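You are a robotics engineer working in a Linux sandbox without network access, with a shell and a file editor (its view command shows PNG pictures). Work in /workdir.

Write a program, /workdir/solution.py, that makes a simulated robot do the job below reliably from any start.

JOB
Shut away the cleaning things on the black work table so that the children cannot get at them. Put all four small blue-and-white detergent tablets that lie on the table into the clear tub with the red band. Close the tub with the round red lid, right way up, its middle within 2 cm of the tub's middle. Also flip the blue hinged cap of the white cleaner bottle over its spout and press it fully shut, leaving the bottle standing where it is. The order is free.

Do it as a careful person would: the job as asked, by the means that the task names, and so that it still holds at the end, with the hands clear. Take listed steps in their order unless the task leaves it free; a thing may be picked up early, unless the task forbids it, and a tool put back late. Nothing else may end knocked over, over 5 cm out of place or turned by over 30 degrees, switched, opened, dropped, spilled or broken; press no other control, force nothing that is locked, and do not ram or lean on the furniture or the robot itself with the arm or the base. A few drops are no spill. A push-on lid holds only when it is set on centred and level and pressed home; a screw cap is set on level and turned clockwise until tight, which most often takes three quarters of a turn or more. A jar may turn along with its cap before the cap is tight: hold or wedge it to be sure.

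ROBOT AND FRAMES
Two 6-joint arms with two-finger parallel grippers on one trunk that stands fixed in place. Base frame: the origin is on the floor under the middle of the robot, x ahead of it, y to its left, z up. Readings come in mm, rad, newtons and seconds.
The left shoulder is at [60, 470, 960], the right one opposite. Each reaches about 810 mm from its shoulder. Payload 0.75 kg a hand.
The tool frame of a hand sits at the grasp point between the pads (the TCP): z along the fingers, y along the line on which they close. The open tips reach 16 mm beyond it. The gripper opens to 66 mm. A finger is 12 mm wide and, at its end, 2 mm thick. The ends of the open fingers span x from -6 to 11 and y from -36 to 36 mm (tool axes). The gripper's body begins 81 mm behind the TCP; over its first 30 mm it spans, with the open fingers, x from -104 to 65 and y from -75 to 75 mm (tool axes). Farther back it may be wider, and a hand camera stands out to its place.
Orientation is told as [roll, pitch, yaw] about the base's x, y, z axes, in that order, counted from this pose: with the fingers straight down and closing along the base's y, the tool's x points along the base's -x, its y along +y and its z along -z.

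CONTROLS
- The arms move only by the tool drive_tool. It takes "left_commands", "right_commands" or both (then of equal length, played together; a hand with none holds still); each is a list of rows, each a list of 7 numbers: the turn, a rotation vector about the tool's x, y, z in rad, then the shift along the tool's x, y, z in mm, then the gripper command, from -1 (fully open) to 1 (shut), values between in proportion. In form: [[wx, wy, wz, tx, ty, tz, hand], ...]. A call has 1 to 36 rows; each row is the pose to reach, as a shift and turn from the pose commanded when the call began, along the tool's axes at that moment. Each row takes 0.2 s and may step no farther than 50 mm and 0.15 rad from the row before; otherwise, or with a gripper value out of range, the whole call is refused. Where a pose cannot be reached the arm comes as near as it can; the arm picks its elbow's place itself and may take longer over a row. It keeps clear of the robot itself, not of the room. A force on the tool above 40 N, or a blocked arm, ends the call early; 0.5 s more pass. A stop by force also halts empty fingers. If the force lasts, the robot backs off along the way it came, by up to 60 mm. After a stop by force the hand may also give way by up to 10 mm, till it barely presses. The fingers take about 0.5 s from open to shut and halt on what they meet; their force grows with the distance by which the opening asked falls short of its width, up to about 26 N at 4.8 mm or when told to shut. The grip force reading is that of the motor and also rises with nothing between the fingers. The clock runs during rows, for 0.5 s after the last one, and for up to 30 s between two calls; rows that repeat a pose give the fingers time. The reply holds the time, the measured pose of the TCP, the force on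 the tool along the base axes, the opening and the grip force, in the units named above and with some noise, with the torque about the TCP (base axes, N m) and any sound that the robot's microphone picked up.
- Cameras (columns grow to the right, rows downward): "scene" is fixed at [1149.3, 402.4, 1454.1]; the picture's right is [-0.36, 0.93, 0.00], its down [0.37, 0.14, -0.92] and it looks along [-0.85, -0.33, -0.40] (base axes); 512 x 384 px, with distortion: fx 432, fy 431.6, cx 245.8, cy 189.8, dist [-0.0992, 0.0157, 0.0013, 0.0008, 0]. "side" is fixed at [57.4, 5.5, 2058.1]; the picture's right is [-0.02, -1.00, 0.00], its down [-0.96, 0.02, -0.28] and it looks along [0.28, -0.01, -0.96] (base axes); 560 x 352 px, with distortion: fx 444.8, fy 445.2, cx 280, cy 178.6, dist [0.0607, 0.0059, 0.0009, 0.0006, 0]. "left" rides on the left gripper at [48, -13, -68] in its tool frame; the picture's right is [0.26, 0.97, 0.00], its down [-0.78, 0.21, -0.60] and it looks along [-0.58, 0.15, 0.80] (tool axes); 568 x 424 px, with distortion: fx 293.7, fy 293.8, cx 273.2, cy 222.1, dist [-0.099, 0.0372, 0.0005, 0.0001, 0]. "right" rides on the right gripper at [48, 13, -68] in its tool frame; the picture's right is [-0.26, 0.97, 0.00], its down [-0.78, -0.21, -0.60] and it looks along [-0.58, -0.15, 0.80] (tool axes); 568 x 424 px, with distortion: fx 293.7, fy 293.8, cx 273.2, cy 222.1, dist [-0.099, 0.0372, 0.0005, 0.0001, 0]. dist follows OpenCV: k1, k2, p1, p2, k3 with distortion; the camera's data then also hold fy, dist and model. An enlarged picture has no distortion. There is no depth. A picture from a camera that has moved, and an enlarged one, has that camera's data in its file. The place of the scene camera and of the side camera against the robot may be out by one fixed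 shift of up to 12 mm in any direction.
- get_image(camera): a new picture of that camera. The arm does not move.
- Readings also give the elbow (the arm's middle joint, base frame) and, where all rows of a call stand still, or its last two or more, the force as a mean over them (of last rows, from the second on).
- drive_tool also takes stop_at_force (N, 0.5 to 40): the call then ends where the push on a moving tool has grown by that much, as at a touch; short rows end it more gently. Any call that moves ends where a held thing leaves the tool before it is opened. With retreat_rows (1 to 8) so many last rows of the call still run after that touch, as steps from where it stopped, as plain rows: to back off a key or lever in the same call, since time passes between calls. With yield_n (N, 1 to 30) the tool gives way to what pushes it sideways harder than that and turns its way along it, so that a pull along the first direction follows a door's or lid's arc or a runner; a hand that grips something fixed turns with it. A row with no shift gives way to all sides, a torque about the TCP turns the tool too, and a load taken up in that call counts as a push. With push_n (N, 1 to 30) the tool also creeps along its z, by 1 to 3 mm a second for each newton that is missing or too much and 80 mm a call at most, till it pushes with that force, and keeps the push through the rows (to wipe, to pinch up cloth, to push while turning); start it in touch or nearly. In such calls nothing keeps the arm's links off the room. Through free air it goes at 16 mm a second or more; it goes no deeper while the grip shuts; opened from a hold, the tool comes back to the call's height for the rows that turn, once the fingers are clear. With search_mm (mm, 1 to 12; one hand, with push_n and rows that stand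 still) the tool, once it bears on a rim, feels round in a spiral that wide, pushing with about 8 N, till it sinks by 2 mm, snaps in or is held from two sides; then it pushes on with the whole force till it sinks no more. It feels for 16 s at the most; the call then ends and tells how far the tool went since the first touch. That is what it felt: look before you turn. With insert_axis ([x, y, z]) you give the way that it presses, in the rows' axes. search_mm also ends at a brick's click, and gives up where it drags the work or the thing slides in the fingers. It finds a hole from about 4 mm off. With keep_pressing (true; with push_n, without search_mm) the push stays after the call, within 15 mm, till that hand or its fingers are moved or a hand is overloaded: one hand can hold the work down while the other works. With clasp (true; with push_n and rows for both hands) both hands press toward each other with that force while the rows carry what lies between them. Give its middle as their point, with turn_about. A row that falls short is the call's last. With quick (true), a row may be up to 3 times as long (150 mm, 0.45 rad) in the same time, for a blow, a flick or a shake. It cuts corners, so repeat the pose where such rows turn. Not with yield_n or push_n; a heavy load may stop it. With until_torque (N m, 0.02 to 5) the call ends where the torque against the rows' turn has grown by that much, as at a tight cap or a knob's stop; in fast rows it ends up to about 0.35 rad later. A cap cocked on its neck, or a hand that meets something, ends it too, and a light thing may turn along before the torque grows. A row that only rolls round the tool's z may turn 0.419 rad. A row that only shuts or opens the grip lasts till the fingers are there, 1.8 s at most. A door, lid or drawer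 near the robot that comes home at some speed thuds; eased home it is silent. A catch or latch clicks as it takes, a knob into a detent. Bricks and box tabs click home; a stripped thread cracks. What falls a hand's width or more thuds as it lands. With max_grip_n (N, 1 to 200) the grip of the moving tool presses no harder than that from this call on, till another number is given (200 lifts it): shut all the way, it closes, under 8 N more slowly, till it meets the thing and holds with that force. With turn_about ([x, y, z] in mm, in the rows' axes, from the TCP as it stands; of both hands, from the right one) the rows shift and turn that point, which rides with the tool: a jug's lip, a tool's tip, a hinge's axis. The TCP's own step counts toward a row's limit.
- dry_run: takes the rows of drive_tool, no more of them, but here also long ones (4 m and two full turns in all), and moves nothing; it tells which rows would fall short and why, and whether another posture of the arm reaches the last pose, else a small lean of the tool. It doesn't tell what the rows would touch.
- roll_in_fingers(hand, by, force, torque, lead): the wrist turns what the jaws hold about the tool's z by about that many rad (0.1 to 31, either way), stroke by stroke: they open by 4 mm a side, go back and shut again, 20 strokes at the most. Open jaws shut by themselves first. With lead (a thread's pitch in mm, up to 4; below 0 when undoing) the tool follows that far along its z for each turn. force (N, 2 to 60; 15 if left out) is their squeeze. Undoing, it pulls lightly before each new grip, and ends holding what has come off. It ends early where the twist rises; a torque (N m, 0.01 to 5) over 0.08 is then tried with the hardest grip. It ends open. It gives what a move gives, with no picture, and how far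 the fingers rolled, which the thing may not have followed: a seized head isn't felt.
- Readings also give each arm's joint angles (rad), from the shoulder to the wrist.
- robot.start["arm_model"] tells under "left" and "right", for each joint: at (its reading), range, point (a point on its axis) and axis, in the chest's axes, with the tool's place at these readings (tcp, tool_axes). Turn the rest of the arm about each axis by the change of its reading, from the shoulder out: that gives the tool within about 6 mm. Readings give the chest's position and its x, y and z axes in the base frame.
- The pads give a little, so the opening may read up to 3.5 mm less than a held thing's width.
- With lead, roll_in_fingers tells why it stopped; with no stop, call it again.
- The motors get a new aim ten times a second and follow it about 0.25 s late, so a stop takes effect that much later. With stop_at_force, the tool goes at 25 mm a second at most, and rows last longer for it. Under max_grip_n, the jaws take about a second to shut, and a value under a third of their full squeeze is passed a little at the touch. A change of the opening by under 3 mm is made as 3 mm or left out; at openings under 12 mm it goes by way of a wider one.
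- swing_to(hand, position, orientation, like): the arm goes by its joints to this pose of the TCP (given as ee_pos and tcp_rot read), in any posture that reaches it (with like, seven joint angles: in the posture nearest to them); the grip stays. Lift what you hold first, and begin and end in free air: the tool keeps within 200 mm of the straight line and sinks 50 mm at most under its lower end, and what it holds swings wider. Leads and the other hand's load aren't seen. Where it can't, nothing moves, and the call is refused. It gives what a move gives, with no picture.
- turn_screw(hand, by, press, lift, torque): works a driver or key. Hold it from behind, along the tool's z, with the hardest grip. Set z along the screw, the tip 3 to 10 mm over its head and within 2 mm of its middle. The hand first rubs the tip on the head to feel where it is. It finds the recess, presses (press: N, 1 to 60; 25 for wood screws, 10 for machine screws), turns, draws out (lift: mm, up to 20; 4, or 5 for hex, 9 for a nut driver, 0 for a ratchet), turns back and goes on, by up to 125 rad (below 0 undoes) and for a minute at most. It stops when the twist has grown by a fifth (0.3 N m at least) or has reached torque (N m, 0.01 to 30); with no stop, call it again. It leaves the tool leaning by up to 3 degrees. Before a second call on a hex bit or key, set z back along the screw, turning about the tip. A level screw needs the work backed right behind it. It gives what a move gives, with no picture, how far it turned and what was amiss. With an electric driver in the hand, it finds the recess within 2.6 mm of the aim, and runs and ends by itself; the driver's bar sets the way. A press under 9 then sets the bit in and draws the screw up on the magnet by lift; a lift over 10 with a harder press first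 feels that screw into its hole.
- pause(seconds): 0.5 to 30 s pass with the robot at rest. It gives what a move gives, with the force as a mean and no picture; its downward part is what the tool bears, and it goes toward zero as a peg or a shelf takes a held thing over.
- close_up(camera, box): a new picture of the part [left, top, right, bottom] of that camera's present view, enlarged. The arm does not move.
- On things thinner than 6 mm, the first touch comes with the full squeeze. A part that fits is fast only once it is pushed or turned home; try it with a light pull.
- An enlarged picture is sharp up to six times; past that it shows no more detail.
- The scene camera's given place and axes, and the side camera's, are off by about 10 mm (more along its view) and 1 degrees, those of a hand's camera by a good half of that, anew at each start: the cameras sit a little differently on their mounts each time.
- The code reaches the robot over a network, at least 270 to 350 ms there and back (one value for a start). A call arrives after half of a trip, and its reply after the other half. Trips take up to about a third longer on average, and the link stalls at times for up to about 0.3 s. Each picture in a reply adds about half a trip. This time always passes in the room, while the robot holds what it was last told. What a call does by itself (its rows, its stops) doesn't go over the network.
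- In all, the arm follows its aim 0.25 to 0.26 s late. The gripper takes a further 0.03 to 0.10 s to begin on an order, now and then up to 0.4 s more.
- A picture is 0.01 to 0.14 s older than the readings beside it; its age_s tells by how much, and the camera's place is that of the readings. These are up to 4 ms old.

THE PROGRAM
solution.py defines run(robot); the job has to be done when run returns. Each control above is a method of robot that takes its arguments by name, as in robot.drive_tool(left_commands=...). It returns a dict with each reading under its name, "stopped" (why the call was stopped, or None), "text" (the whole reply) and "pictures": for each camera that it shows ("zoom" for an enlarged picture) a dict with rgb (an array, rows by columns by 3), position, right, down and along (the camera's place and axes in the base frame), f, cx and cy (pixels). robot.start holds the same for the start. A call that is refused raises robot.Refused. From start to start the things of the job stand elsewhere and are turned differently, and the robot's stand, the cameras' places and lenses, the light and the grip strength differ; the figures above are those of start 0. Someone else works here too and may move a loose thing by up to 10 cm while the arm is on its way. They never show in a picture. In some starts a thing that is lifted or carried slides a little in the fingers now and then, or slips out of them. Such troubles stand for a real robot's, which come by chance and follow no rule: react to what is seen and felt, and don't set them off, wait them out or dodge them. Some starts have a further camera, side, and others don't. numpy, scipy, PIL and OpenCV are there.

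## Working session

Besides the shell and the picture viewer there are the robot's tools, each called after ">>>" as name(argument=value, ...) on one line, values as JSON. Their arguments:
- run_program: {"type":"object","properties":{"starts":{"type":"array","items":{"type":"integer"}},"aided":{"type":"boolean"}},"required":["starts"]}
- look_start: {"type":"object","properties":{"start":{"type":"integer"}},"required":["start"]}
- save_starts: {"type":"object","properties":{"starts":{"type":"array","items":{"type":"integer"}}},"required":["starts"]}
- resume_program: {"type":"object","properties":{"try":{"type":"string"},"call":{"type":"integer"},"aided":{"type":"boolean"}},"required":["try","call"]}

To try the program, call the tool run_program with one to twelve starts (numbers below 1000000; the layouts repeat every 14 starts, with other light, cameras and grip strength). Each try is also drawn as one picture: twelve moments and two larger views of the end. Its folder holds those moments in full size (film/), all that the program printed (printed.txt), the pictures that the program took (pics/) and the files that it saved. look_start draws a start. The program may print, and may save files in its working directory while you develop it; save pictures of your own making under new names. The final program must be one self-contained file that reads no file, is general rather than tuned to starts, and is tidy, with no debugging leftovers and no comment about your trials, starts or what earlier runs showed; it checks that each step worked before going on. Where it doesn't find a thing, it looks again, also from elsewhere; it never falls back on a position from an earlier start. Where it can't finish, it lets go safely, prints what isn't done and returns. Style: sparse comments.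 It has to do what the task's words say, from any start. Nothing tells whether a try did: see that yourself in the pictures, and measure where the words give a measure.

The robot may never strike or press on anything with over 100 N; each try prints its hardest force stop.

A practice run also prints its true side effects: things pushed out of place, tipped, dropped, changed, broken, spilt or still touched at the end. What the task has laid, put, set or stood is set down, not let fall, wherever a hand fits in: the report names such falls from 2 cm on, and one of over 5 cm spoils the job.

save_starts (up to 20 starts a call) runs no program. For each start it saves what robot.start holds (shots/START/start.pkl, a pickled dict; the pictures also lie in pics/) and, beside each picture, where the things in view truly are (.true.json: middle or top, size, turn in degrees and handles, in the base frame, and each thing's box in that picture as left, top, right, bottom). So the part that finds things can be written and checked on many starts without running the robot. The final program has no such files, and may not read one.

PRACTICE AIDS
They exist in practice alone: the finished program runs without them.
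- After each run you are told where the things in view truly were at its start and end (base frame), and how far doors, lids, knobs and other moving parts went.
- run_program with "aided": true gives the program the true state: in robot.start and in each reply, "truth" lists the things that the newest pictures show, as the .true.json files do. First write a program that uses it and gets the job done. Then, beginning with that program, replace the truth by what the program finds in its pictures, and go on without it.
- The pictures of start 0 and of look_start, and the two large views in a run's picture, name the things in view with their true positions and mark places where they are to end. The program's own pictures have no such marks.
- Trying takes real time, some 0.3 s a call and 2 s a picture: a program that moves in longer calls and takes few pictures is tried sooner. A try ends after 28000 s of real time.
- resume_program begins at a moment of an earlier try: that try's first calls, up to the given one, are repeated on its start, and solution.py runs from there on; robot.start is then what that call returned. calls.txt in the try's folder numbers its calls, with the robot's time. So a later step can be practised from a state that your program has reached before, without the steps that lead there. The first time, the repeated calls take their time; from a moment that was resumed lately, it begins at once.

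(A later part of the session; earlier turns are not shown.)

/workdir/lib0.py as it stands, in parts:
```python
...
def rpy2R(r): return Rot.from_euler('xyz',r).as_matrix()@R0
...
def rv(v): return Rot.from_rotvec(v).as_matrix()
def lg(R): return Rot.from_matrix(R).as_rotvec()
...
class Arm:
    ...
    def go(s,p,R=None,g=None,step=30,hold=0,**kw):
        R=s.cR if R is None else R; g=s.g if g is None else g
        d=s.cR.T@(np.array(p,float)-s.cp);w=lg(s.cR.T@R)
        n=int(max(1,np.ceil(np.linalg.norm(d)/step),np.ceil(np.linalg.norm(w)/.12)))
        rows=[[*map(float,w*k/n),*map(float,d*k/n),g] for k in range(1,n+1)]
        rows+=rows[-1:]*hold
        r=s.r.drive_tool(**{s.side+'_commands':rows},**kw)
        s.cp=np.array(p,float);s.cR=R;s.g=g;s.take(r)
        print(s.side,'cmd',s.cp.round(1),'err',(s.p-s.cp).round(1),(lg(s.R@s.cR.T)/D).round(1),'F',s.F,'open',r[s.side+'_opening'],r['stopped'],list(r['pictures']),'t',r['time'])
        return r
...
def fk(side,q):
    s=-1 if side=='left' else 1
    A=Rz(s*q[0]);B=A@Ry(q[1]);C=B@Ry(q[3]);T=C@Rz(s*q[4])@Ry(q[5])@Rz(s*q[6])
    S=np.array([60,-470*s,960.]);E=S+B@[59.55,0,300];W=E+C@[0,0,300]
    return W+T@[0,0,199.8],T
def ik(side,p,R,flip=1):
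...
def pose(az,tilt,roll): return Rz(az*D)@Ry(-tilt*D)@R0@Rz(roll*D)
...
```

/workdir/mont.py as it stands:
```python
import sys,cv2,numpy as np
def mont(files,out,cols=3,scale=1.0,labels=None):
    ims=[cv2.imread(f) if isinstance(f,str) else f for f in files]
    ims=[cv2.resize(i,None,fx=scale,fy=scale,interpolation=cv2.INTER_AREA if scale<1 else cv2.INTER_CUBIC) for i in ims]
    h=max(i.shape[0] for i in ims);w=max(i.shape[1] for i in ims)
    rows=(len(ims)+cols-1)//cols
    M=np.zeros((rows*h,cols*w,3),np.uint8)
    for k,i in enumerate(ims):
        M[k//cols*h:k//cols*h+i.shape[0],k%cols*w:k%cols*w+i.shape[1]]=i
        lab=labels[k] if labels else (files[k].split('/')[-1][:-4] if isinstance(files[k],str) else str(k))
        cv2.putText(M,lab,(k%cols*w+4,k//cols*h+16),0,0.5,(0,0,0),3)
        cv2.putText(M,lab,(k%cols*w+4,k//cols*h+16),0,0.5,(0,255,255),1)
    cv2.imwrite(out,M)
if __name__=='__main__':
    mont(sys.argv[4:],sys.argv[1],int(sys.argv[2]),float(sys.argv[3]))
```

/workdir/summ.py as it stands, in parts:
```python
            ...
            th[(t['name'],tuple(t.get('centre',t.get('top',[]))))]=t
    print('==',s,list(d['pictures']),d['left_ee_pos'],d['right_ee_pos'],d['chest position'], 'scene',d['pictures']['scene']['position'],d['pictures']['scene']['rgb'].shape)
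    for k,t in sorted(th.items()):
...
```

View /workdir/v/a.png

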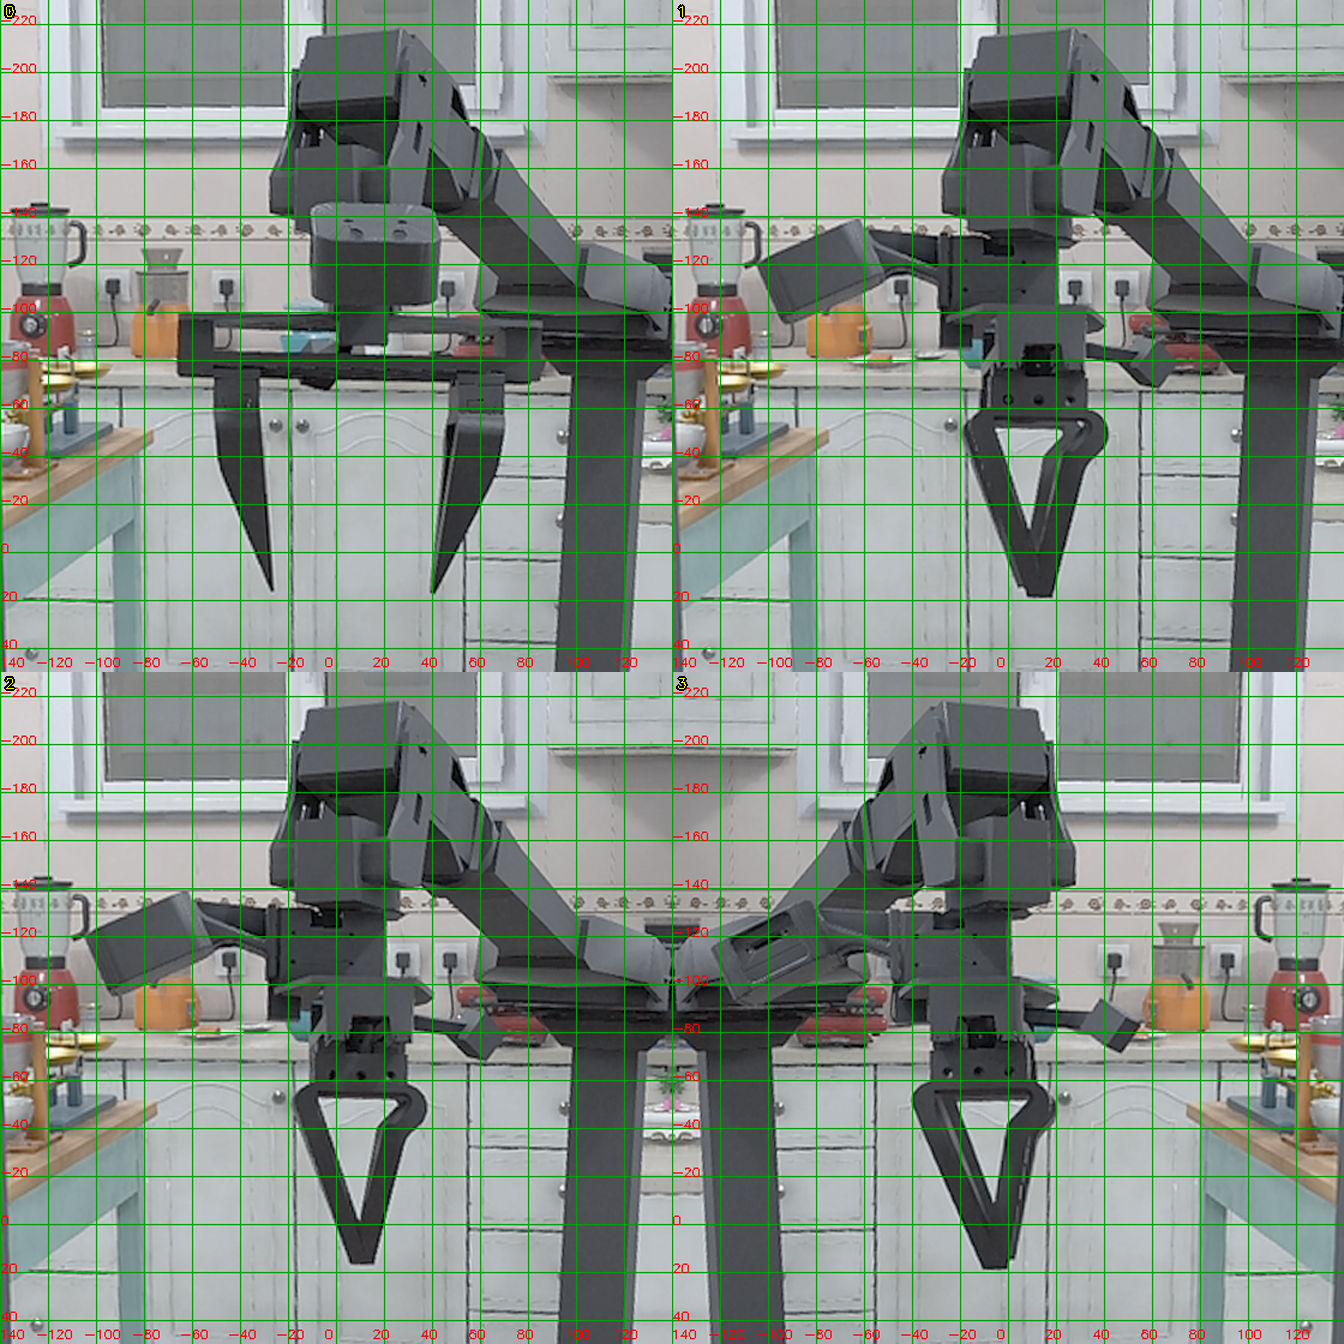

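View /workdir/v/b.png

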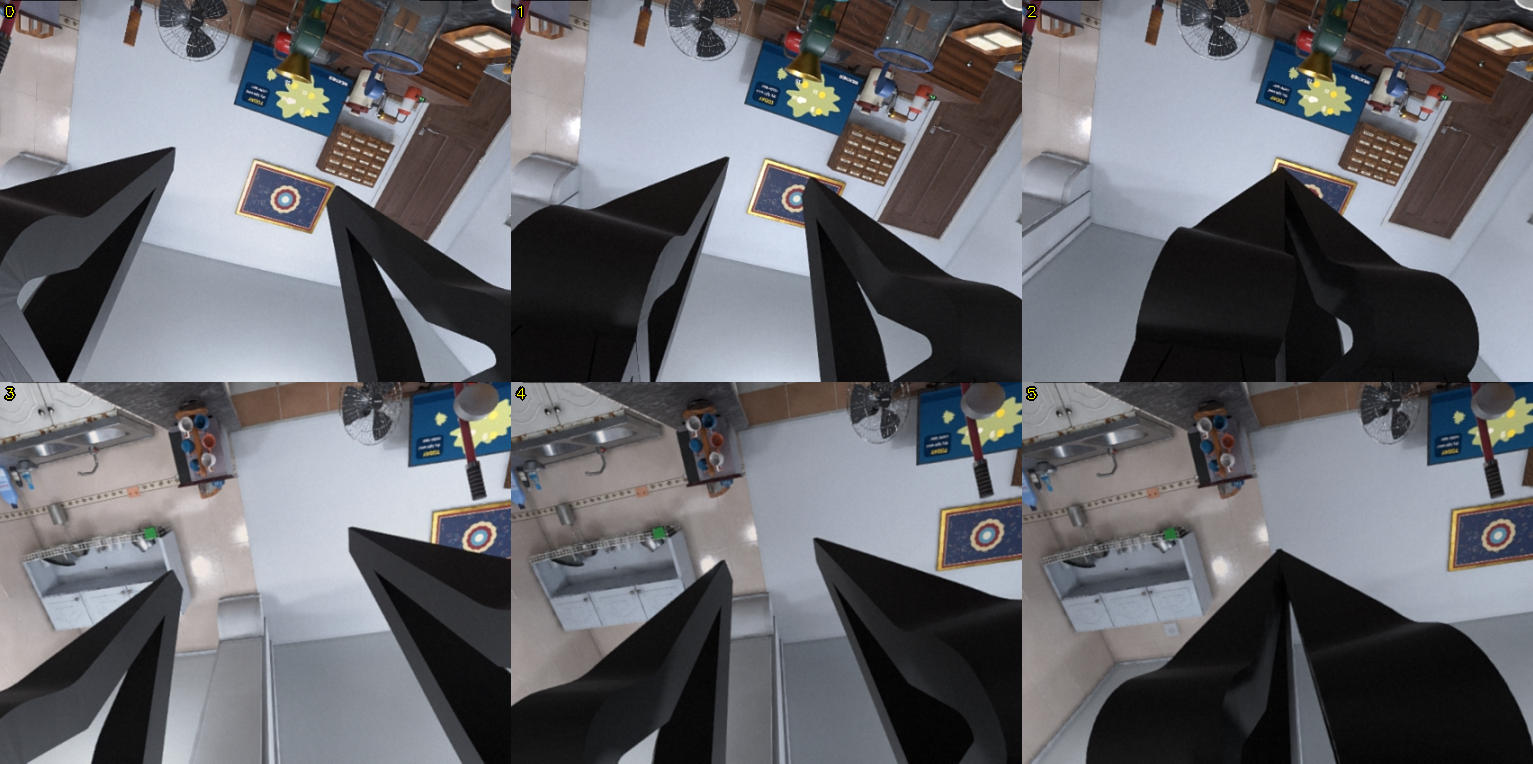

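```bash
cd /workdir; cat > t.py <<'E'
from lib0 import *
from mont import mont
def camR(c): 
    M=np.c_[c['right'],c['down'],c['along']];u,_,v=np.linalg.svd(M);return u@v
def K(c): return np.array([[c['f'],0,c['cx']],[0,c['fy'],c['cy']],[0,0,1]])
fit={(12,'left'):([9.1,-5.6,-6.8],[.3,0,-.2]),(12,'right'):([8.4,-3.8,.7],[-.8,-.6,1.5]),(6,'left'):([-2.5,-1.5,3.8],[-.2,.5,-2.4]),(6,'right'):([-2,4.5,5.2],[0,.3,-.9])}
ims=[]
for (s,side),(dp,dr) in fit.items():
    log=[o for o in pickle.load(open(f'runs/005_start{s}/log.pkl','rb'))[1:] if o['side']==side]
    Rt=[rpy2R(o[side+'_tcp_rot']) for o in log];cs=[o['pictures'][side] for o in log]
    Rc=Rot.from_matrix([a.T@camR(c) for a,c in zip(Rt,cs)]).mean().as_matrix();pc=np.mean([a.T@(c['position']-o[side+'_ee_pos']) for a,c,o in zip(Rt,cs,log)],0)
    print(pc.round(2),Rc.T.round(4).tolist())
    Rc=rv(np.array(dr)*D)@Rc;pc=pc+dp
    im=np.mean([c['rgb'] for c in cs],0)[...,::-1];im=np.uint8(np.clip(im*2,0,255));im=cv2.resize(im,None,fx=2,fy=2,interpolation=cv2.INTER_CUBIC)
    for y in(-33,33):
        P=np.array([[8.5,y,16],[-3.5,y,16],[-27,y+np.sign(y)*6,-50]])
        u=cv2.projectPoints((P-pc)@Rc,np.zeros(3),np.zeros(3),K(cs[0]),cs[0]['dist'])[0][:,0]
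        cv2.polylines(im,[np.int32(u*2+.5)],False,(0,0,255),1)
    ims.append(im[220:620,250:950])
mont(ims,'v/a.png',2,1)
E
python3 t.py
```

```text
[ 48.21 -12.73 -67.84] [[0.2561, 0.9667, -0.0], [-0.7752, 0.2053, -0.5974], [-0.5775, 0.153, 0.802]]
[ 47.81  12.68 -68.26] [[-0.2559, 0.9667, 0.0005], [-0.7758, -0.205, -0.5968], [-0.5768, -0.1532, 0.8024]]
[ 47.3  -13.2  -67.61] [[0.255, 0.9669, 0.0], [-0.7759, 0.2046, -0.5967], [-0.577, 0.1521, 0.8025]]
[ 47.58  12.22 -68.11] [[-0.2569, 0.9664, -0.0003], [-0.7753, -0.2063, -0.5969], [-0.5769, -0.1531, 0.8023]]
```

View /workdir/v/a.png

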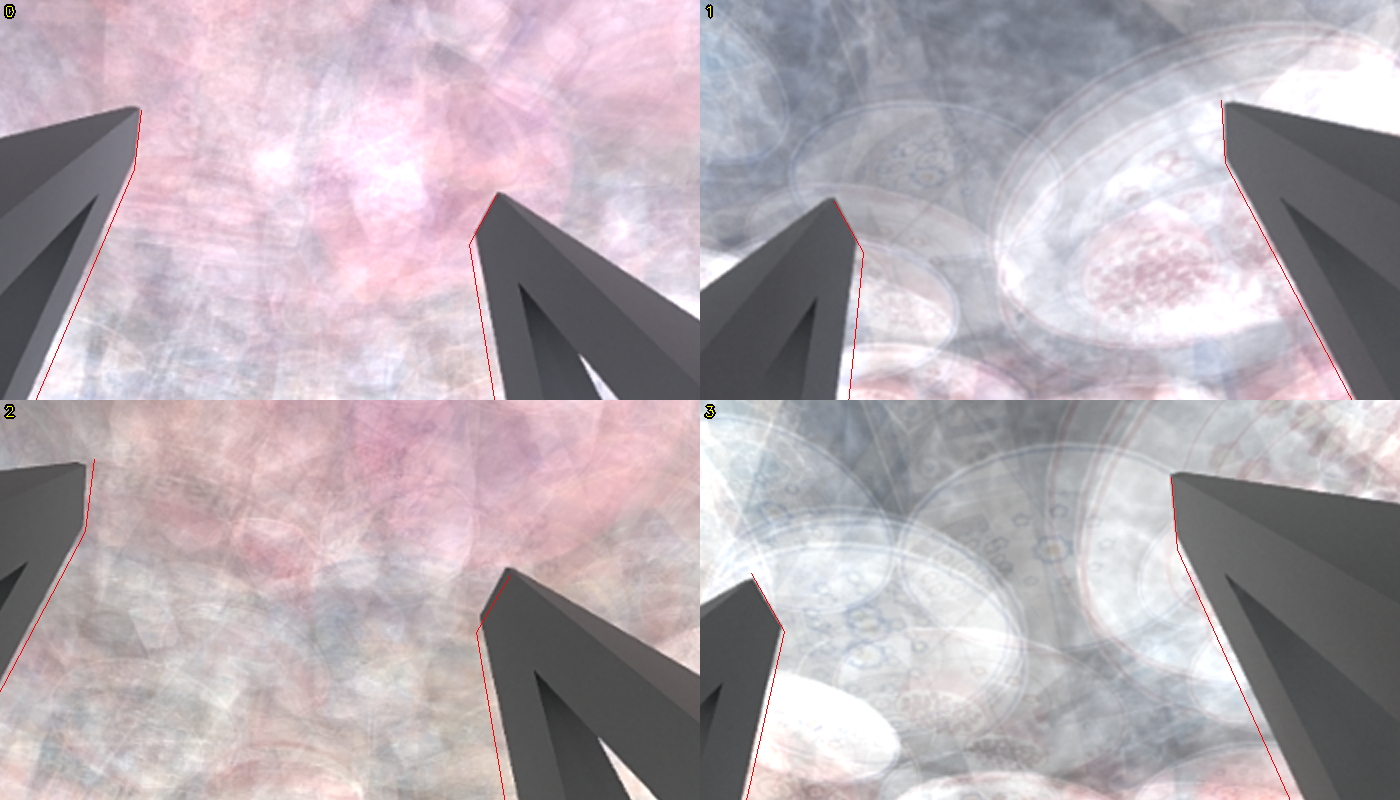

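```bash
cd /workdir; cat > design.py <<'E'
from lib0 import *
rng=np.random.default_rng(3)
Rc=np.array([[0.2561,0.9667,0],[-0.7752,0.2053,-0.5974],[-0.5775,0.153,0.802]]).T;pc=np.array([48,-13,-68.])
J=[0,1,3,4,5,6]
HP=np.array([[0,35,16],[0,-35,16],[0,75,-72],[0,-75,-72],[-108,0,-100],[-108,0,-135],[65,0,-75],[30,60,-50],[30,-60,-50],[-30,60,-50],[-30,-60,-50],[0,0,-200]])
def cam(q,x):
    q=np.array(q);q[J]+=x[:6];p,T=fk('left',q);return p+T@(pc+x[6:9])+x[12:15],T@rv(x[9:12])@Rc
def tcp(q,x):
    q=np.array(q);q[J]+=x[:6];p,T=fk('left',q);return p+x[12:15],T
def jac(f,q):
    p,T=f(q,np.zeros(15));o=[]
    for k in range(15):
        x=np.zeros(15);x[k]=1e-5;a,B=f(q,x);o.append(np.r_[a-p,lg(B@T.T)]/1e-5)
    return np.array(o).T
gx,gy=np.meshgrid(np.arange(220,720,40.),np.arange(-120,520,40.));G=np.c_[gx.ravel(),gy.ravel(),np.full(gx.size,928)]
def cover(q):
    p,R=cam(q,np.zeros(15));y=(G-p)@R;u=y[:,:2]/np.maximum(y[:,2:],1)*294+[273,222]
    ok=(u[:,0]>15)&(u[:,0]<553)&(u[:,1]>15)&(u[:,1]<410)&(y[:,2]>0)
    ok&=(u[:,1]<165)|((u[:,0]>215-(u[:,1]-180)*.3)&(u[:,0]<350))
    d=np.linalg.norm(G-p,axis=1)
    return ok*np.clip(((p[2]-928)/d)**1.5*(480/d),0,1)
def safe(q):
    p,T=fk('left',q);P=p+HP@T.T;return P[:,2].min()>1200 and P[:,0].max()<600 and P[:,1].min()>-110
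C=[]
while len(C)<1500:
    q=np.array([rng.uniform(-.3,1.4),rng.uniform(-1,.4),0,rng.uniform(.5,2),rng.uniform(-1.2,1.2),rng.uniform(.4,2.1),rng.uniform(-2.9,2.9)])
    if not safe(q): continue
    p,R=cam(q,np.zeros(15));a=R[:,2]
    if a[2]>-.6 or p[2]>1370: continue
    h=p+a*(928-p[2])/a[2]
    if 280<h[0]<700 and -150<h[1]<480: C.append(q)
W=np.diag([1/.4]*3+[1/.001]*3)
Js=[W@jac(cam,q) for q in C];I=np.array([j.T@j for j in Js]);CV=np.array([cover(q) for q in C])
pri=np.diag(1/np.r_[[.01]*3,[.06]*3,[6]*3,[.015]*3,[6]*3]**2)
work=[ik('left',p,R,f)[0] for p,R,f in(([350,100,950],pose(-50,0,0),1),([550,100,950],pose(-35,25,60),1),([300,400,950],pose(0,0,-60),1),([180,100,940],pose(-35,85,90),-1),([480,150,1010],pose(-35,85,90),-1))]
Jw=np.vstack([np.diag([1,1,1,100,100,100])@jac(tcp,q) for q in work]);M=Jw.T@Jw/len(work)
def cost(S):
    v=np.trace(np.linalg.solve(pri+I[S].sum(0),M));c=CV[S].sum(0)
    return v+6*np.mean(np.exp(-c*.8)),v,c.min()
S=list(rng.choice(len(C),10))
for rep in range(4):
    for k in range(10):
        S[k]=min(range(len(C)),key=lambda j:cost(S[:k]+[j]+S[k+1:])[0])
    print(cost(S))
import itertools
home=np.array([0,-.337,0,1.583,0,1.9,0]);Q=[C[k] for k in S]
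def leg(a,b):
    low=min((lambda p,T:(p+HP@T.T)[:,2].min())(*fk('left',a+(b-a)*t)) for t in np.linspace(0,1,9))
    return np.abs(a-b).max()+np.abs(a-b).sum()*.3+(0 if low>1192 or a is home or b is home else 10)
A=[home]+Q;L=np.array([[leg(a,b) for b in A] for a in A])
best=min((L[0,p[0]]+sum(L[p[i],p[i+1]] for i in range(9))+L[p[-1],0],p) for p in (tuple(rng.permutation(10)+1) for _ in range(300000)))
print(best[0])
for k in best[1]:
    q=A[k];p,R=cam(q,np.zeros(15));h=p+R[:,2]*(928-p[2])/R[2,2];print(tuple(map(float,q[J].round(2))),',  #',p.round(),h[:2].round())
E
python3 design.py
```

```text
(np.float64(2.6263152852578004), np.float64(2.311541937699464), np.float64(1.6106995345417119))
(np.float64(2.590696713656576), np.float64(2.311890710264534), np.float64(1.9299015357828926))
(np.float64(2.588065731305207), np.float64(2.3002046569996177), np.float64(1.9299015357828926))
(np.float64(2.588065731305207), np.float64(2.3002046569996177), np.float64(1.9299015357828926))
24.393013523085557
(-0.21, -0.88, 1.43, 0.13, 1.78, -2.15) ,  # [ 127.  515. 1370.] [476. 128.]
(1.33, -0.23, 1.52, -1.09, 1.94, -2.38) ,  # [ 255.  250. 1321.] [360. 434.]
(0.89, 0.21, 0.88, -0.85, 2.0, -1.23) ,  # [ 354.  280. 1307.] [580. 229.]
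(1.26, -0.84, 1.78, -0.23, 1.18, 2.13) ,  # [ 111.  285. 1340.] [517. 175.]
(0.74, -0.19, 1.24, 0.17, 1.18, 2.0) ,  # [ 305.  170. 1363.] [572. 140.]
(1.23, 0.24, 0.73, -0.24, 1.57, 2.78) ,  # [ 251.   16. 1325.] [338.  76.]
(-0.06, 0.04, 0.87, 0.38, 1.67, 2.87) ,  # [ 476.  444. 1366.] [437. 319.]
(0.09, 0.14, 0.97, 1.07, 1.63, 2.44) ,  # [ 468.  306. 1360.] [302.  19.]
(0.19, 0.21, 0.66, 0.71, 1.9, 2.34) ,  # [ 438.  286. 1365.] [360. 231.]
(-0.24, -0.1, 1.19, 1.04, 1.93, 1.04) ,  # [ 336.  406. 1360.] [532. 243.]
```

```bash
cd /workdir; cat lib0.py > solution.py; cat >> solution.py <<'E'
def run(robot):
    import builtins,io,contextlib
    A=Arm(robot,'left');J=[0,1,3,4,5,6];log=[]
    def go(p,R=None,tag='',**k):
        with contextlib.redirect_stdout(io.StringIO()): r=A.go(p,R,**k)
        qc=ik('left',A.cp,A.cR)[0];qm=ik('left',A.p,A.R)[0]
        print(tag,'dp',(A.p-A.cp).round(1),'q',(qm[J]/D).round(1),'dq',((qm-qc)[J]/D).round(2),'F',A.F,r['stopped'],r['time'])
        return r
    R=pose(-50,15,20);P=np.array([380,130,1020.])
    go(P,R,'far')
    for i in range(2): go(P,R,'hold',hold=5)
    for ax in range(3):
        for d in(1,2,3,5,3,2,1,0,-1,-3,-5,0):
            go(P+np.eye(3)[ax]*d,tag=f'ax{ax} {d:2}')
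    go(P-[0,0,30],tag='down',step=10);go(P-[0,0,55],tag='down',step=10)
    r=go(P-[0,0,95],tag='touch',step=2,stop_at_force=6,g=1);print(r['text'][:600],A.p)
    A.cp=A.p.copy();A.cR=A.R.copy()
    go(A.cp,tag='stay',hold=3);go(A.cp+[0,0,3],tag='up3');go(A.cp+[0,0,3],tag='up3');go(A.cp+[0,0,30],tag='up30');print(A.p)
    go(A.cp-[0,0,25],tag='down',step=5)
    for i in range(10): go(A.cp-[0,0,3],tag='press');print(A.p)
    go(A.cp+[0,0,80],tag='up')
E
```

```text
(no output)
```

>>> run_program(starts=[7], aided=true)

```text
start 7: the program ran to its end; ended at 73 s after 58 calls; force stops 0; side effects: none; picture: runs/007_start7/film.png
truly, at the start (base frame, mm): detergent tablet middle [399.0, 51.0, 936.0], turned 152.0 degrees; detergent tub middle [524.0, 172.0, 966.0], turned 23.0 degrees; detergent tablet middle [400.0, 110.0, 936.0], turned 145.0 degrees; detergent tablet middle [548.0, 363.0, 936.0], turned -124.0 degrees; detergent tablet middle [453.0, -63.0, 936.0], turned 96.0 degrees; red tub lid middle [386.0, 420.0, 937.0], turned 131.0 degrees; cream cleaner flip lid middle [530.0, 30.0, 1142.0], turned to 150.0 degrees (shut 0.0, open 150.0); sour cherry middle [593.0, 478.0, 942.0], turned -90.0 degrees; sour cherry middle [593.0, 501.0, 942.0], turned -90.0 degrees; saucer middle [605.0, 490.0, 937.0], turned -90.0 degrees; sour cherry middle [616.0, 478.0, 942.0], turned -90.0 degrees; sour cherry middle [616.0, 501.0, 942.0], turned -90.0 degrees; side plate middle [620.0, -355.0, 937.0], turned -90.0 degrees; brass pestle middle [575.0, 735.0, 998.0], turned -90.0 degrees; brass mortar middle [640.0, 640.0, 964.0], turned -90.0 degrees; cherry stoner plunger middle [730.0, 480.0, 1071.0], slid to -0.0 (shut 0.0,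 open 22.0)
truly, at the end (base frame, mm): detergent tablet middle [399.0, 51.0, 936.0], turned 152.0 degrees; detergent tub middle [524.0, 172.0, 966.0], turned 23.0 degrees; detergent tablet middle [401.0, 109.0, 936.0], turned 145.0 degrees; detergent tablet middle [548.0, 363.0, 936.0], turned -124.0 degrees; detergent tablet middle [453.0, -63.0, 936.0], turned 96.0 degrees; red tub lid middle [386.0, 420.0, 937.0], turned 131.0 degrees; cream cleaner flip lid middle [530.0, 30.0, 1142.0], turned to 150.0 degrees (shut 0.0, open 150.0); cream cleaner middle [490.0, 30.0, 1031.0], turned -90.0 degrees; tea glass middle [580.0, -40.0, 969.0], turned -90.0 degrees; pomegranate half middle [650.0, -126.0, 947.0], turned -90.0 degrees; pomegranate plate middle [650.0, -160.0, 939.0], turned -90.0 degrees; side plate middle [620.0, -355.0, 937.0], turned -90.0 degrees; sour cherry middle [593.0, 478.0, 942.0], turned -90.0 degrees; pomegranate half middle [650.0, -194.0, 947.0], turned -90.0 degrees; sour cherry middle [616.0, 478.0, 942.0], turned -90.0 degrees; saucer middle [605.0, 490.0, 937.0], turned -90.0 degrees
truly, parts that move: cream cleaner flip lid turns from 0 (shut) to 150 (open) degrees: 150 at the start, 150 to 150 on the way, 150 at the end; cherry stoner plunger slides from 0 (shut) to 22 (open) mm: -0 at the start, -0 to -0 on the way, -0 at the end
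0.335, 0.0, 1.583, 0.002, 1.901, -0.003]
right_elbow: [17.9, -470.1, 1263.0]
left joint [381.2 130.1 942. ]
stay dp [-1.4  1.7  0.1] q [ 46.4  14.5  95.    0.5  56.1 -23.7] dq [ 0.02 -0.01 -0.14 -0.12  0.86  0.14] F [-7.2  7.7 -3.9] None 55.3
up3 dp [-1.7  1.7 -1.7] q [ 46.5  14.5  94.7   0.5  56.6 -23.7] dq [ 0.05  0.21 -0.14 -0.11  0.9   0.13] F [-7.2  7.9 -4.7] None 56.5
up3 dp [-1.6  1.9 -3.7] q [ 46.4  14.6  94.3   0.6  57.1 -23.9] dq [-0.03  0.44 -0.11  0.02  0.87 -0.03] F [-6.2  7.1 -6.1] None 57.6
up30 dp [ -2.4   1.9 -13.8] q [ 46.5  14.   91.    0.4  62.2 -23.6] dq [ 0.1   1.46  0.23 -0.12  0.66  0.16] F [-0.6  1.3 -8.6] None 58.9
[378.8 132.  964.2]
down dp [-0.6  0.4  2.6] q [ 46.5  13.9  93.1   0.5  58.4 -23.7] dq [ 0.04  0.07 -0.73 -0.08  1.27  0.14] F [ 5.3 -4.5  5.1] None 61.0
press dp [-1.   0.5  4. ] q [ 46.5  13.9  93.5   0.5  58.  -23.7] dq [ 0.06 -0.11 -0.74 -0.06  1.41  0.16] F [ 4.2 -5.1  5.1] None 62.1
[380.2 130.6 954. ]
press dp [-0.7  0.4  5.6] q [ 46.5  13.9  93.8   0.5  57.4 -23.7] dq [ 0.05 -0.3  -0.74 -0.07  1.35  0.18] F [ 3.9 -3.6  6.1] None 63.2
[380.5 130.5 952.6]
press dp [-0.3  0.2  7.2] q [ 46.5  13.9  94.1   0.4  56.9 -23.6] dq [ 0.07 -0.45 -0.8  -0.18  1.34  0.28] F [ 2.1 -1.8  6.5] None 64.3
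[380.9 130.3 951.2]
press dp [-0.3  0.   7.9] q [ 46.5  14.1  94.3   0.4  56.5 -23.6] dq [ 0.09 -0.48 -0.91 -0.19  1.47  0.31] F [ 2.5 -2.6  6. ] None 65.4
[380.9 130.1 948.9]
press dp [-0.4  0.1  7.9] q [ 46.5  14.2  94.7   0.4  56.  -23.6] dq [ 0.09 -0.52 -0.86 -0.19  1.45  0.31] F [ 1.6 -2.   6.1] None 66.5
[380.8 130.2 945.9]
press dp [-0.2  0.1  7.9] q [ 46.5  14.4  95.    0.4  55.5 -23.6] dq [ 0.07 -0.51 -0.88 -0.19  1.46  0.29] F [ 1.7 -2.   6.7] None 67.5
[381.  130.2 942.9]
press dp [ 0.2 -0.2 10. ] q [ 46.4  14.5  95.1   0.5  55.2 -23.8] dq [ 0.02 -0.62 -1.12 -0.08  1.71  0.09] F [ 2.2 -2.1 12.2] None 68.6
[381.4 129.9 942. ]
press dp [ 0.3 -0.2 12.9] q [ 46.5  14.4  95.4   0.4  54.7 -23.6] dq [ 0.07 -0.97 -1.14 -0.25  1.78  0.25] F [ 3.2 -2.4 17.3] None 69.6
[381.5 129.9 941.9]
press dp [ 0.4 -0.2 15.9] q [ 46.5  14.3  95.5   0.3  54.5 -23.6] dq [ 0.08 -1.28 -1.26 -0.3   2.01  0.31] F [-0.1  1.3 18.9] None 70.7
[381.6 129.9 941.9]
press dp [ 0.4 -0.1 18.9] q [ 46.5  14.2  95.7   0.4  54.2 -23.6] dq [ 0.06 -1.61 -1.36 -0.28  2.26  0.31] F [-1.5  1.5 22.8] None 71.8
[381.6 130.  941.9]
up dp [ -1.7   0.7 -14.9] q [ 46.6  13.2  87.5   0.3  66.4 -23.5] dq [ 0.17  1.56  0.32 -0.21  0.38  0.21] F [-0.4  1.  -7.6] None 73.3
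```

```bash
cd /workdir; head -52 runs/007_start7/printed.txt | sed -E 's/ +/ /g; s/ q \[[^]]*\]//; s/None//' | cut -c1-120
```

```text
far dp [-0.6 4.4 -3.7] dq [-0.07 -0.14 0.78 -0.63 0.12 0.51] F [-10.4 10.6 -4.5]  3.3
hold dp [ 0.2 3.2 -3.9] dq [-0.06 -0.01 0.67 -0.56 -0.14 0.4 ] F [-9.1 9.2 -2.8]  5.4
hold dp [ 0.5 2.8 -3.6] dq [-0.01 0.05 0.53 -0.69 -0.11 0.5 ] F [-7.4 7.8 -2. ]  7.5
ax0 1 dp [-0.3 2.5 -3.3] dq [ 0.05 -0.04 0.61 -0.6 -0.12 0.42] F [-7.1 7.6 -2.1]  8.6
ax0 2 dp [-1.3 2.3 -3.2] dq [ 0.16 -0.15 0.74 -0.59 -0.15 0.41] F [-7.2 7.1 -0.4]  9.7
ax0 3 dp [-1.7 1.9 -3.4] dq [ 0.22 -0.18 0.83 -0.57 -0.26 0.41] F [-11.6 11. -6.4]  10.8
ax0 5 dp [-2.1 2.2 -3.3] dq [ 0.22 -0.31 1. -0.54 -0.36 0.4 ] F [-11.5 10.8 -6.4]  11.8
ax0 3 dp [ 0.4 2.2 -3.2] dq [ 0.02 -0. 0.56 -0.6 -0.26 0.23] F [-5. 5.5 -1.8]  12.9
ax0 2 dp [ 1.3 2.1 -3.2] dq [-0.06 0.13 0.37 -0.58 -0.21 0.15] F [-4.3 5.5 -1.8]  14.0
ax0 1 dp [ 2.1 1.4 -3.3] dq [-0.12 0.37 0.05 -0.45 -0.08 0.05] F [-0.2 1. 1.3]  15.1
ax0 0 dp [ 1.9 0.9 -3.4] dq [-0.06 0.42 0.01 -0.47 -0.08 0.12] F [ 4.9 -4.2 4.3]  16.3
ax0 -1 dp [ 2.2 0. -3.8] dq [-0.05 0.62 -0.21 -0.36 -0.02 0.08] F [ 3.9 -3.8 3.7]  17.4
ax0 -3 dp [ 2.5 0.1 -5.7] dq [-0.05 0.87 -0.23 -0.45 0.04 0.2 ] F [ 7.8 -7.6 4.6]  18.4
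ax0 -5 dp [ 2.1 0.2 -7.9] dq [-0.08 1.08 -0.15 -0.32 0.11 0.05] F [ 9.8 -8.3 4.5]  19.5
ax0 0 dp [-1.9 0.2 -7.2] dq [ 0.36 0.43 0.63 -0.52 -0.19 0.6 ] F [-8.6 8.9 -6.2]  20.6
ax1 1 dp [-1. -0.4 -7.1] dq [ 0.37 0.57 0.44 -0.62 -0.23 0.65] F [-7.3 7.3 -6.4]  21.6
ax1 2 dp [-0.4 -0.8 -6.8] dq [ 0.35 0.7 0.2 -0.61 -0.12 0.63] F [-1.1 0.2 -2.1]  22.7
ax1 3 dp [ 0.5 -0.9 -6.8] dq [ 0.27 0.83 0.01 -0.59 -0.07 0.55] F [ 3.4 -4.5 1.9]  23.8
ax1 5 dp [ 0.4 -2. -7.6] dq [ 0.42 1.09 -0.21 -0.71 0.05 0.72] F [ 8.5 -9.5 4.5]  24.9
ax1 3 dp [ 0.3 0.2 -7.7] dq [ 0.22 0.77 0.24 -0.65 -0.09 0.5 ] F [ 1.1 -0.7 -1.8]  26.0
ax1 2 dp [ 0.2 1. -7.6] dq [ 0.14 0.64 0.4 -0.6 -0.11 0.29] F [-6.4 6.5 -5.6]  27.1
ax1 1 dp [ 0.2 1.8 -7.3] dq [ 0.06 0.53 0.51 -0.58 -0.1 0.21] F [-7.2 8. -6.7]  28.2
ax1 0 dp [-0.2 1.7 -6.7] dq [ 0.09 0.41 0.58 -0.54 -0.15 0.23] F [-7.8 9.3 -6.5]  29.3
ax1 -1 dp [ 0. 2.4 -6.3] dq [-0.01 0.29 0.67 -0.48 -0.18 0.12] F [-6.9 8.8 -5.2]  30.4
ax1 -3 dp [ 0.1 3. -4.4] dq [-0.09 0.03 0.71 -0.42 -0.19 0.04] F [-10.5 11.6 -6.3]  31.4
ax1 -5 dp [ 0. 2.5 -2.5] dq [-0.08 -0.05 0.49 -0.33 -0.04 -0.01] F [-11. 12.9 -7.3]  32.6
ax1 0 dp [ 1.6 -1.1 -2.3] dq [ 0.16 0.64 -0.51 -0.51 0.22 0.28] F [ 1.7 -2.3 2.6]  33.6
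ax2 1 dp [ 1.6 -0.9 -3.6] dq [ 0.14 0.63 -0.26 -0.51 -0.03 0.26] F [ 5.2 -6.2 3.5]  34.7
ax2 2 dp [ 1.5 -0.7 -4.8] dq [ 0.15 0.68 -0.11 -0.56 -0.12 0.28] F [ 4.2 -6.3 2.4]  35.8
ax2 3 dp [ 0.8 -0.2 -6.3] dq [ 0.19 0.66 0.18 -0.62 -0.21 0.43] F [-3. 3.5 -2.8]  36.9
ax2 5 dp [ 0.6 0. -8.3] dq [ 0.17 0.73 0.43 -0.56 -0.39 0.43] F [-0.7 -1. -2.2]  38.0
ax2 3 dp [ 0.9 0.3 -6.3] dq [ 0.11 0.7 0.1 -0.55 -0.02 0.37] F [-0.6 0.6 -0.7]  39.0
ax2 2 dp [ 0.8 0.3 -5.2] dq [ 0.12 0.67 -0.07 -0.55 0.18 0.39] F [ 0.6 -0.1 -0.1]  40.1
ax2 1 dp [ 0.9 0.3 -4.5] dq [ 0.11 0.67 -0.2 -0.55 0.31 0.38] F [ 6.8 -6.8 6. ]  41.2
ax2 0 dp [ 0.8 0.3 -3.7] dq [ 0.12 0.64 -0.32 -0.55 0.46 0.39] F [ 2.9 -3.8 4. ]  42.3
ax2 -1 dp [ 1.3 0. -2.9] dq [ 0.08 0.58 -0.35 -0.5 0.32 0.36] F [ 4.8 -5.5 6.1]  43.4
ax2 -3 dp [ 1. 0.4 -2.9] dq [ 0.08 0.49 -0.22 -0.5 0.28 0.36] F [ 5.4 -6.5 6.2]  44.4
ax2 -5 dp [ 0.8 0.6 -3.5] dq [ 0.1 0.52 -0.16 -0.56 0.3 0.39] F [ 5.2 -5.3 5.7]  45.5
ax2 0 dp [-0.2 1.6 -8.8] dq [ 0.08 0.56 0.74 -0.48 -0.32 0.24] F [-6.6 6.7 -6.5]  46.6
down dp [ 1.9 -0.2 3.5] dq [ 0.03 0.14 -0.88 -0.48 0.72 0.29] F [ 1.9 -2.2 6.5]  48.1
down dp [1.7 0.5 2.5] dq [ 0.04 -0.01 -0.47 -0.65 0.42 0.47] F [ 2.6 -2.3 6.6]  49.6
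touch dp [ 1.2 0.1 17. ] dq [ 0.08 -1.13 -1.76 -0.59 2.68 0.41] F [ 1.1 -1.6 1.2] stopped in row 16 (left hand): the for
time: 53.6
left_ee_pos: [381.2, 130.1, 942.0]
left_tcp_rot: [0.1, -0.246, -1.234]
left_ft_force: [1.1, -1.6, 1.2]
left_ft_torque: [-0.1, -0.21, -0.06]
left_opening: 0.0
left_finger_force: 18.5
left_joint angles: [0.81, 0.253, 0.0, 1.658, 0.012, 0.965, -0.417]
left_elbow: [152.0, 374.1, 1235.0]
right_ee_pos: [300.6, -470.3, 1158.1]
```

```bash
mkdir -p /workdir/src; cd /workdir; cat > src/a_core.py <<'E'
"""Put the detergent tablets into the tub, lid the tub and snap the cleaner's cap shut.

Lengths are in mm and angles in rad, in the base frame. The arms first calibrate
themselves from their hand cameras; all later steps are planned on what those see.
"""
import itertools

import cv2
import numpy as np
from scipy import ndimage, optimize, sparse
from scipy.spatial.transform import Rotation

DEG = np.pi / 180
UP = np.array([0.0, 0.0, 1.0])

UPPER_ARM, FOREARM, HAND = np.array([59.55, 0.0, 300.0]), 300.0, 199.8
TIP = np.array([2.5, 0.0, 16.0])
FULL_OPEN = 66.0
PARKED = np.array([0.0, -0.337, 1.583, 0.0, 1.901, 0.0])


class Failure(Exception):
    """A step could not be done."""


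# ---------------------------------------------------------------- geometry

def rot_y(a):
    c, s = np.cos(a), np.sin(a)
    return np.array([[c, 0, s], [0, 1, 0], [-s, 0, c]])


def rot_z(a):
    c, s = np.cos(a), np.sin(a)
    return np.array([[c, -s, 0], [s, c, 0], [0, 0, 1]])


def rot_exp(w):
    return Rotation.from_rotvec(w).as_matrix()


def rot_log(rot):
    return Rotation.from_matrix(rot).as_rotvec()


def heading(a):
    """Level unit vector(s) at the given azimuth."""
    return np.stack([np.cos(a), np.sin(a), np.zeros_like(a)], -1)


def azimuth(v):
    return np.arctan2(v[1], v[0])


def flat_dist(a, b):
    return np.hypot(a[..., 0] - b[..., 0], a[..., 1] - b[..., 1])


def hand_rot(az, tilt, roll):
    """Tool axes with the fingers raised by tilt from straight down toward az."""
    return rot_z(az) @ rot_y(np.pi - tilt) @ rot_z(roll)


def camera_axes(picture):
    u, _, vt = np.linalg.svd(np.column_stack([picture[k] for k in ("right", "down", "along")]))
    return u @ vt


# ---------------------------------------------------------------- arms

class Arm:
    """One arm. Joint vectors are as the motors read them; poses are the true ones."""

    # joint offsets (6), base shift (3), base tilt (3), camera shift (3), camera turn (3)
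    ERROR_SIZE = np.repeat([0.5 * DEG, 4 * DEG, 6.0, 0.2 * DEG, 6.0, 1.0 * DEG], 3)

    def __init__(self, robot, side):
        self.robot, self.side = robot, side
        start = robot.start
        model = start["arm_model"][side]
        self.sign = np.sign(model["axis"][0][2])
        self.shoulder = np.add(start["chest position"], model["point"][1])
        self.limits = np.delete(model["range"], 2, axis=0).T
        self.set_errors(np.zeros(18))
        self.read(start)
        self.command = self.q.copy()
        self.aim = self.q.copy()
        self.grip = FULL_OPEN
        tcp, axes = self.nominal(self.q)
        picture = start["pictures"][side]
        self.mount = axes.T @ (picture["position"] - tcp), axes.T @ camera_axes(picture)

    def set_errors(self, errors):
        self.errors = errors
        self.base_rot = rot_exp(errors[9:12])
        self.mount_rot = rot_exp(errors[15:18])

    def read(self, reply):
        self.q = np.delete(reply[self.side + "_joint angles"], 2)
        self.opening = reply[self.side + "_opening"]
        self.force = np.array(reply[self.side + "_ft_force"])

    def chain(self, q):
        """Elbow, wrist and TCP from the shoulder, and the tool axes."""
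        upper = rot_z(self.sign * q[0]) @ rot_y(q[1])
        fore = upper @ rot_y(q[2])
        axes = fore @ rot_z(self.sign * q[3]) @ rot_y(q[4]) @ rot_z(self.sign * q[5])
        elbow = upper @ UPPER_ARM
        wrist = elbow + FOREARM * fore[:, 2]
        return np.array([elbow, wrist, wrist + HAND * axes[:, 2]]), axes

    def nominal(self, q):
        points, axes = self.chain(q)
        return points[2] + self.shoulder, axes

    def skeleton(self, q):
        points, axes = self.chain(q + self.errors[:6])
        return points @ self.base_rot.T + self.shoulder + self.errors[6:9], self.base_rot @ axes

    def pose(self, q=None):
        points, axes = self.skeleton(self.q if q is None else q)
        return points[2], axes

    def tip(self, q=None):
        tcp, axes = self.pose(q)
        return tcp + axes @ TIP

    def camera(self, q):
        tcp, axes = self.pose(q)
        return tcp + axes @ (self.mount[0] + self.errors[12:15]), axes @ self.mount_rot @ self.mount[1]

    def invert(self, tcp, axes, bend, slack=0.0):
        """Joints for a pose given from the shoulder; bend is the sign of the wrist's pitch."""
        wrist = tcp - HAND * axes[:, 2]
        upper, reach = np.linalg.norm(UPPER_ARM), np.linalg.norm(wrist)
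        if not 100 < reach < upper + FOREARM - slack:
            return None
        waist = azimuth(wrist)
        lean = np.arccos(wrist[2] / reach) - np.arccos(
            (upper ** 2 + reach ** 2 - FOREARM ** 2) / (2 * upper * reach))
        fold = np.arccos((reach ** 2 - upper ** 2 - FOREARM ** 2) / (2 * upper * FOREARM))
        crook = np.arctan2(UPPER_ARM[0], UPPER_ARM[2])
        m = (rot_z(waist) @ rot_y(lean + fold)).T @ axes
        return np.array([self.sign * waist, lean - crook, fold + crook,
                         self.sign * np.arctan2(bend * m[1, 2], bend * m[0, 2]),
                         bend * np.arccos(np.clip(m[2, 2], -1, 1)),
                         self.sign * np.arctan2(bend * m[2, 1], -bend * m[2, 0])])

    def solve(self, tip, axes, bend=1, slack=1.0):
        """Joints that bring the point between the fingertips to tip, or None."""
        tcp = tip - axes @ TIP - self.shoulder - self.errors[6:9]
        q = self.invert(self.base_rot.T @ tcp, self.base_rot.T @ axes, bend, 8 * slack)
        if q is None:
            return None
        q -= self.errors[:6]
        margin = 0.08 * slack
        return q if np.all((q > self.limits[0] + margin) & (q < self.limits[1] - margin)) else None

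    def send(self, commands, grip=None, rest=0, **options):
        """Play joint commands as rows of drive_tool; returns whether all were run."""
        if grip is not None:
            self.grip = grip
        commands = [np.clip(q, self.limits[0] + 0.01, self.limits[1] - 0.01) for q in commands]
        commands += commands[-1:] * rest
        for first in range(0, len(commands), 36):
            origin, frame = self.nominal(self.command)
            rows = []
            for q in commands[first:first + 36]:
                tcp, axes = self.nominal(q)
                row = [*rot_log(frame.T @ axes), *frame.T @ (tcp - origin), 1 - 2 * self.grip / FULL_OPEN]
                rows.append([float(v) for v in row])
            reply = self.robot.drive_tool(**{self.side + "_commands": rows}, **options)
            self.read(reply)
            if reply["stopped"] or "out of reach" in reply["text"]:
                self.command, self.aim = self.q.copy(), self.q.copy()
                return False
            self.command = q
        return True

    def between(self, a, b, step):
        """Joint vectors from a (left out) to b, close enough together to be rows."""
        poses = [self.nominal(a + (b - a) * t) for t in np.linspace(0, 1, 9)]
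        pace = max(max(np.linalg.norm(v[0] - u[0]) / step, np.linalg.norm(rot_log(u[1].T @ v[1])) / 0.13)
                   for u, v in zip(poses, poses[1:]))
        count = max(1, int(np.ceil(8 * pace)))
        return [a + (b - a) * k / count for k in range(1, count + 1)]

    def travel(self, route, step=40.0, rest=0):
        """Run through joint waypoints without feedback."""
        stops = [self.command, *route]
        done = self.send([q for a, b in zip(stops, stops[1:]) for q in self.between(a, b, step)], rest=rest)
        if done:
            self.aim = route[-1]
        return done

    def set_grip(self, width, **options):
        self.send([self.command], grip=width, rest=2, **options)

    def look(self):
        return View(self, self.robot.get_image(camera=self.side)["pictures"][self.side])
E
cat > src/b_calib.py <<'E'


# ---------------------------------------------------------------- pictures

class View:
    """A picture of a hand camera, placed through the calibration of its arm."""

    def __init__(self, arm, picture):
        self.arm, self.rgb, self.opening = arm, picture["rgb"], arm.opening
        self.focal = np.array([picture["f"], picture.get("fy", picture["f"])])
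        self.middle = np.array([picture["cx"], picture["cy"]])
        self.dist = np.array(picture.get("dist", np.zeros(5)), float)
        axes = camera_axes(picture) @ arm.mount[1].T
        q = arm.invert(picture["position"] - axes @ arm.mount[0] - arm.shoulder, axes, np.sign(arm.q[4]))
        self.q = q if q is not None and np.abs(q - arm.q).max() < 0.03 else arm.q.copy()
        self.place()

    def place(self):
        self.eye, self.axes = self.arm.camera(self.q)

    def normalise(self, pixels):
        matrix = np.array([[self.focal[0], 0, self.middle[0]], [0, self.focal[1], self.middle[1]], [0, 0, 1]])
        return cv2.undistortPoints(np.float64(pixels).reshape(-1, 1, 2), matrix, self.dist).reshape(-1, 2)

    def project(self, points):
        """Pixels of the points; far outside the picture for those behind the camera."""
        local = (points - self.eye) @ self.axes
        depth = np.maximum(local[..., 2], 1e-3)
        x, y = np.clip(local[..., 0] / depth, -3, 3), np.clip(local[..., 1] / depth, -3, 3)
        k1, k2, p1, p2 = self.dist[:4]
        r2 = np.minimum(x * x + y * y, 2.5)
        gain = 1 + r2 * (k1 + k2 * r2)
        u = x * gain + 2 * p1 * x * y + p2 * (r2 + 2 * x * x)
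        v = y * gain + 2 * p2 * x * y + p1 * (r2 + 2 * y * y)
        return np.stack([u, v], -1) * self.focal + self.middle


# ---------------------------------------------------------------- calibration

SURVEY = np.array([
    (-0.24, -0.10, 1.19, 1.04, 1.93, 1.04), (0.09, 0.14, 0.97, 1.07, 1.63, 2.44),
    (0.19, 0.21, 0.66, 0.71, 1.90, 2.34), (-0.06, 0.04, 0.87, 0.38, 1.67, 2.87),
    (1.23, 0.24, 0.73, -0.24, 1.57, 2.78), (0.74, -0.19, 1.24, 0.17, 1.18, 2.00),
    (1.26, -0.84, 1.78, -0.23, 1.18, 2.13), (0.89, 0.21, 0.88, -0.85, 2.00, -1.23),
    (1.33, -0.23, 1.52, -1.09, 1.94, -2.38), (-0.21, -0.88, 1.43, 0.13, 1.78, -2.15)])
E
cat > t.py <<'E'
import pickle,numpy as np
exec(open('src/a_core.py').read()+open('src/b_calib.py').read())
class R: start=pickle.load(open('shots/0/start.pkl','rb'))
A=Arm(R,'left')
HP=np.array([[0,35,16],[0,-35,16],[0,75,-72],[0,-75,-72],[-108,0,-100],[-108,0,-135],[65,0,-75],[30,60,-50],[30,-60,-50],[-30,60,-50],[-30,-60,-50],[0,0,-200]])
S=[PARKED,*SURVEY,PARKED]
for a,b in zip(S,S[1:]):
    P=np.vstack([(lambda p,T:p+HP@T.T)(*A.pose(q)) for q in A.between(a,b,40)]);k=P[:,2].argmin();print(len(P)//12,P[k].round(),P[:,0].max().round(),P[:,1].min().round(),P[:,0].min().round())
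E
python3 t.py
```

```text
11 [ 305.  491. 1145.] 435.0 353.0 242.0
10 [ 405.  425. 1246.] 507.0 237.0 306.0
4 [ 394.  397. 1255.] 503.0 239.0 342.0
8 [ 492.  402. 1266.] 500.0 270.0 318.0
13 [ 242.   15. 1220.] 499.0 3.0 169.0
5 [ 265.   41. 1230.] 383.0 31.0 194.0
7 [ 158.  263. 1245.] 348.0 158.0 78.0
29 [ 375.  287. 1210.] 436.0 111.0 81.0
12 [ 364.  289. 1215.] 424.0 116.0 104.0
15 [ 300.  287. 1219.] 310.0 214.0 24.0
18 [ 300.  505. 1143.] 409.0 365.0 41.0
```

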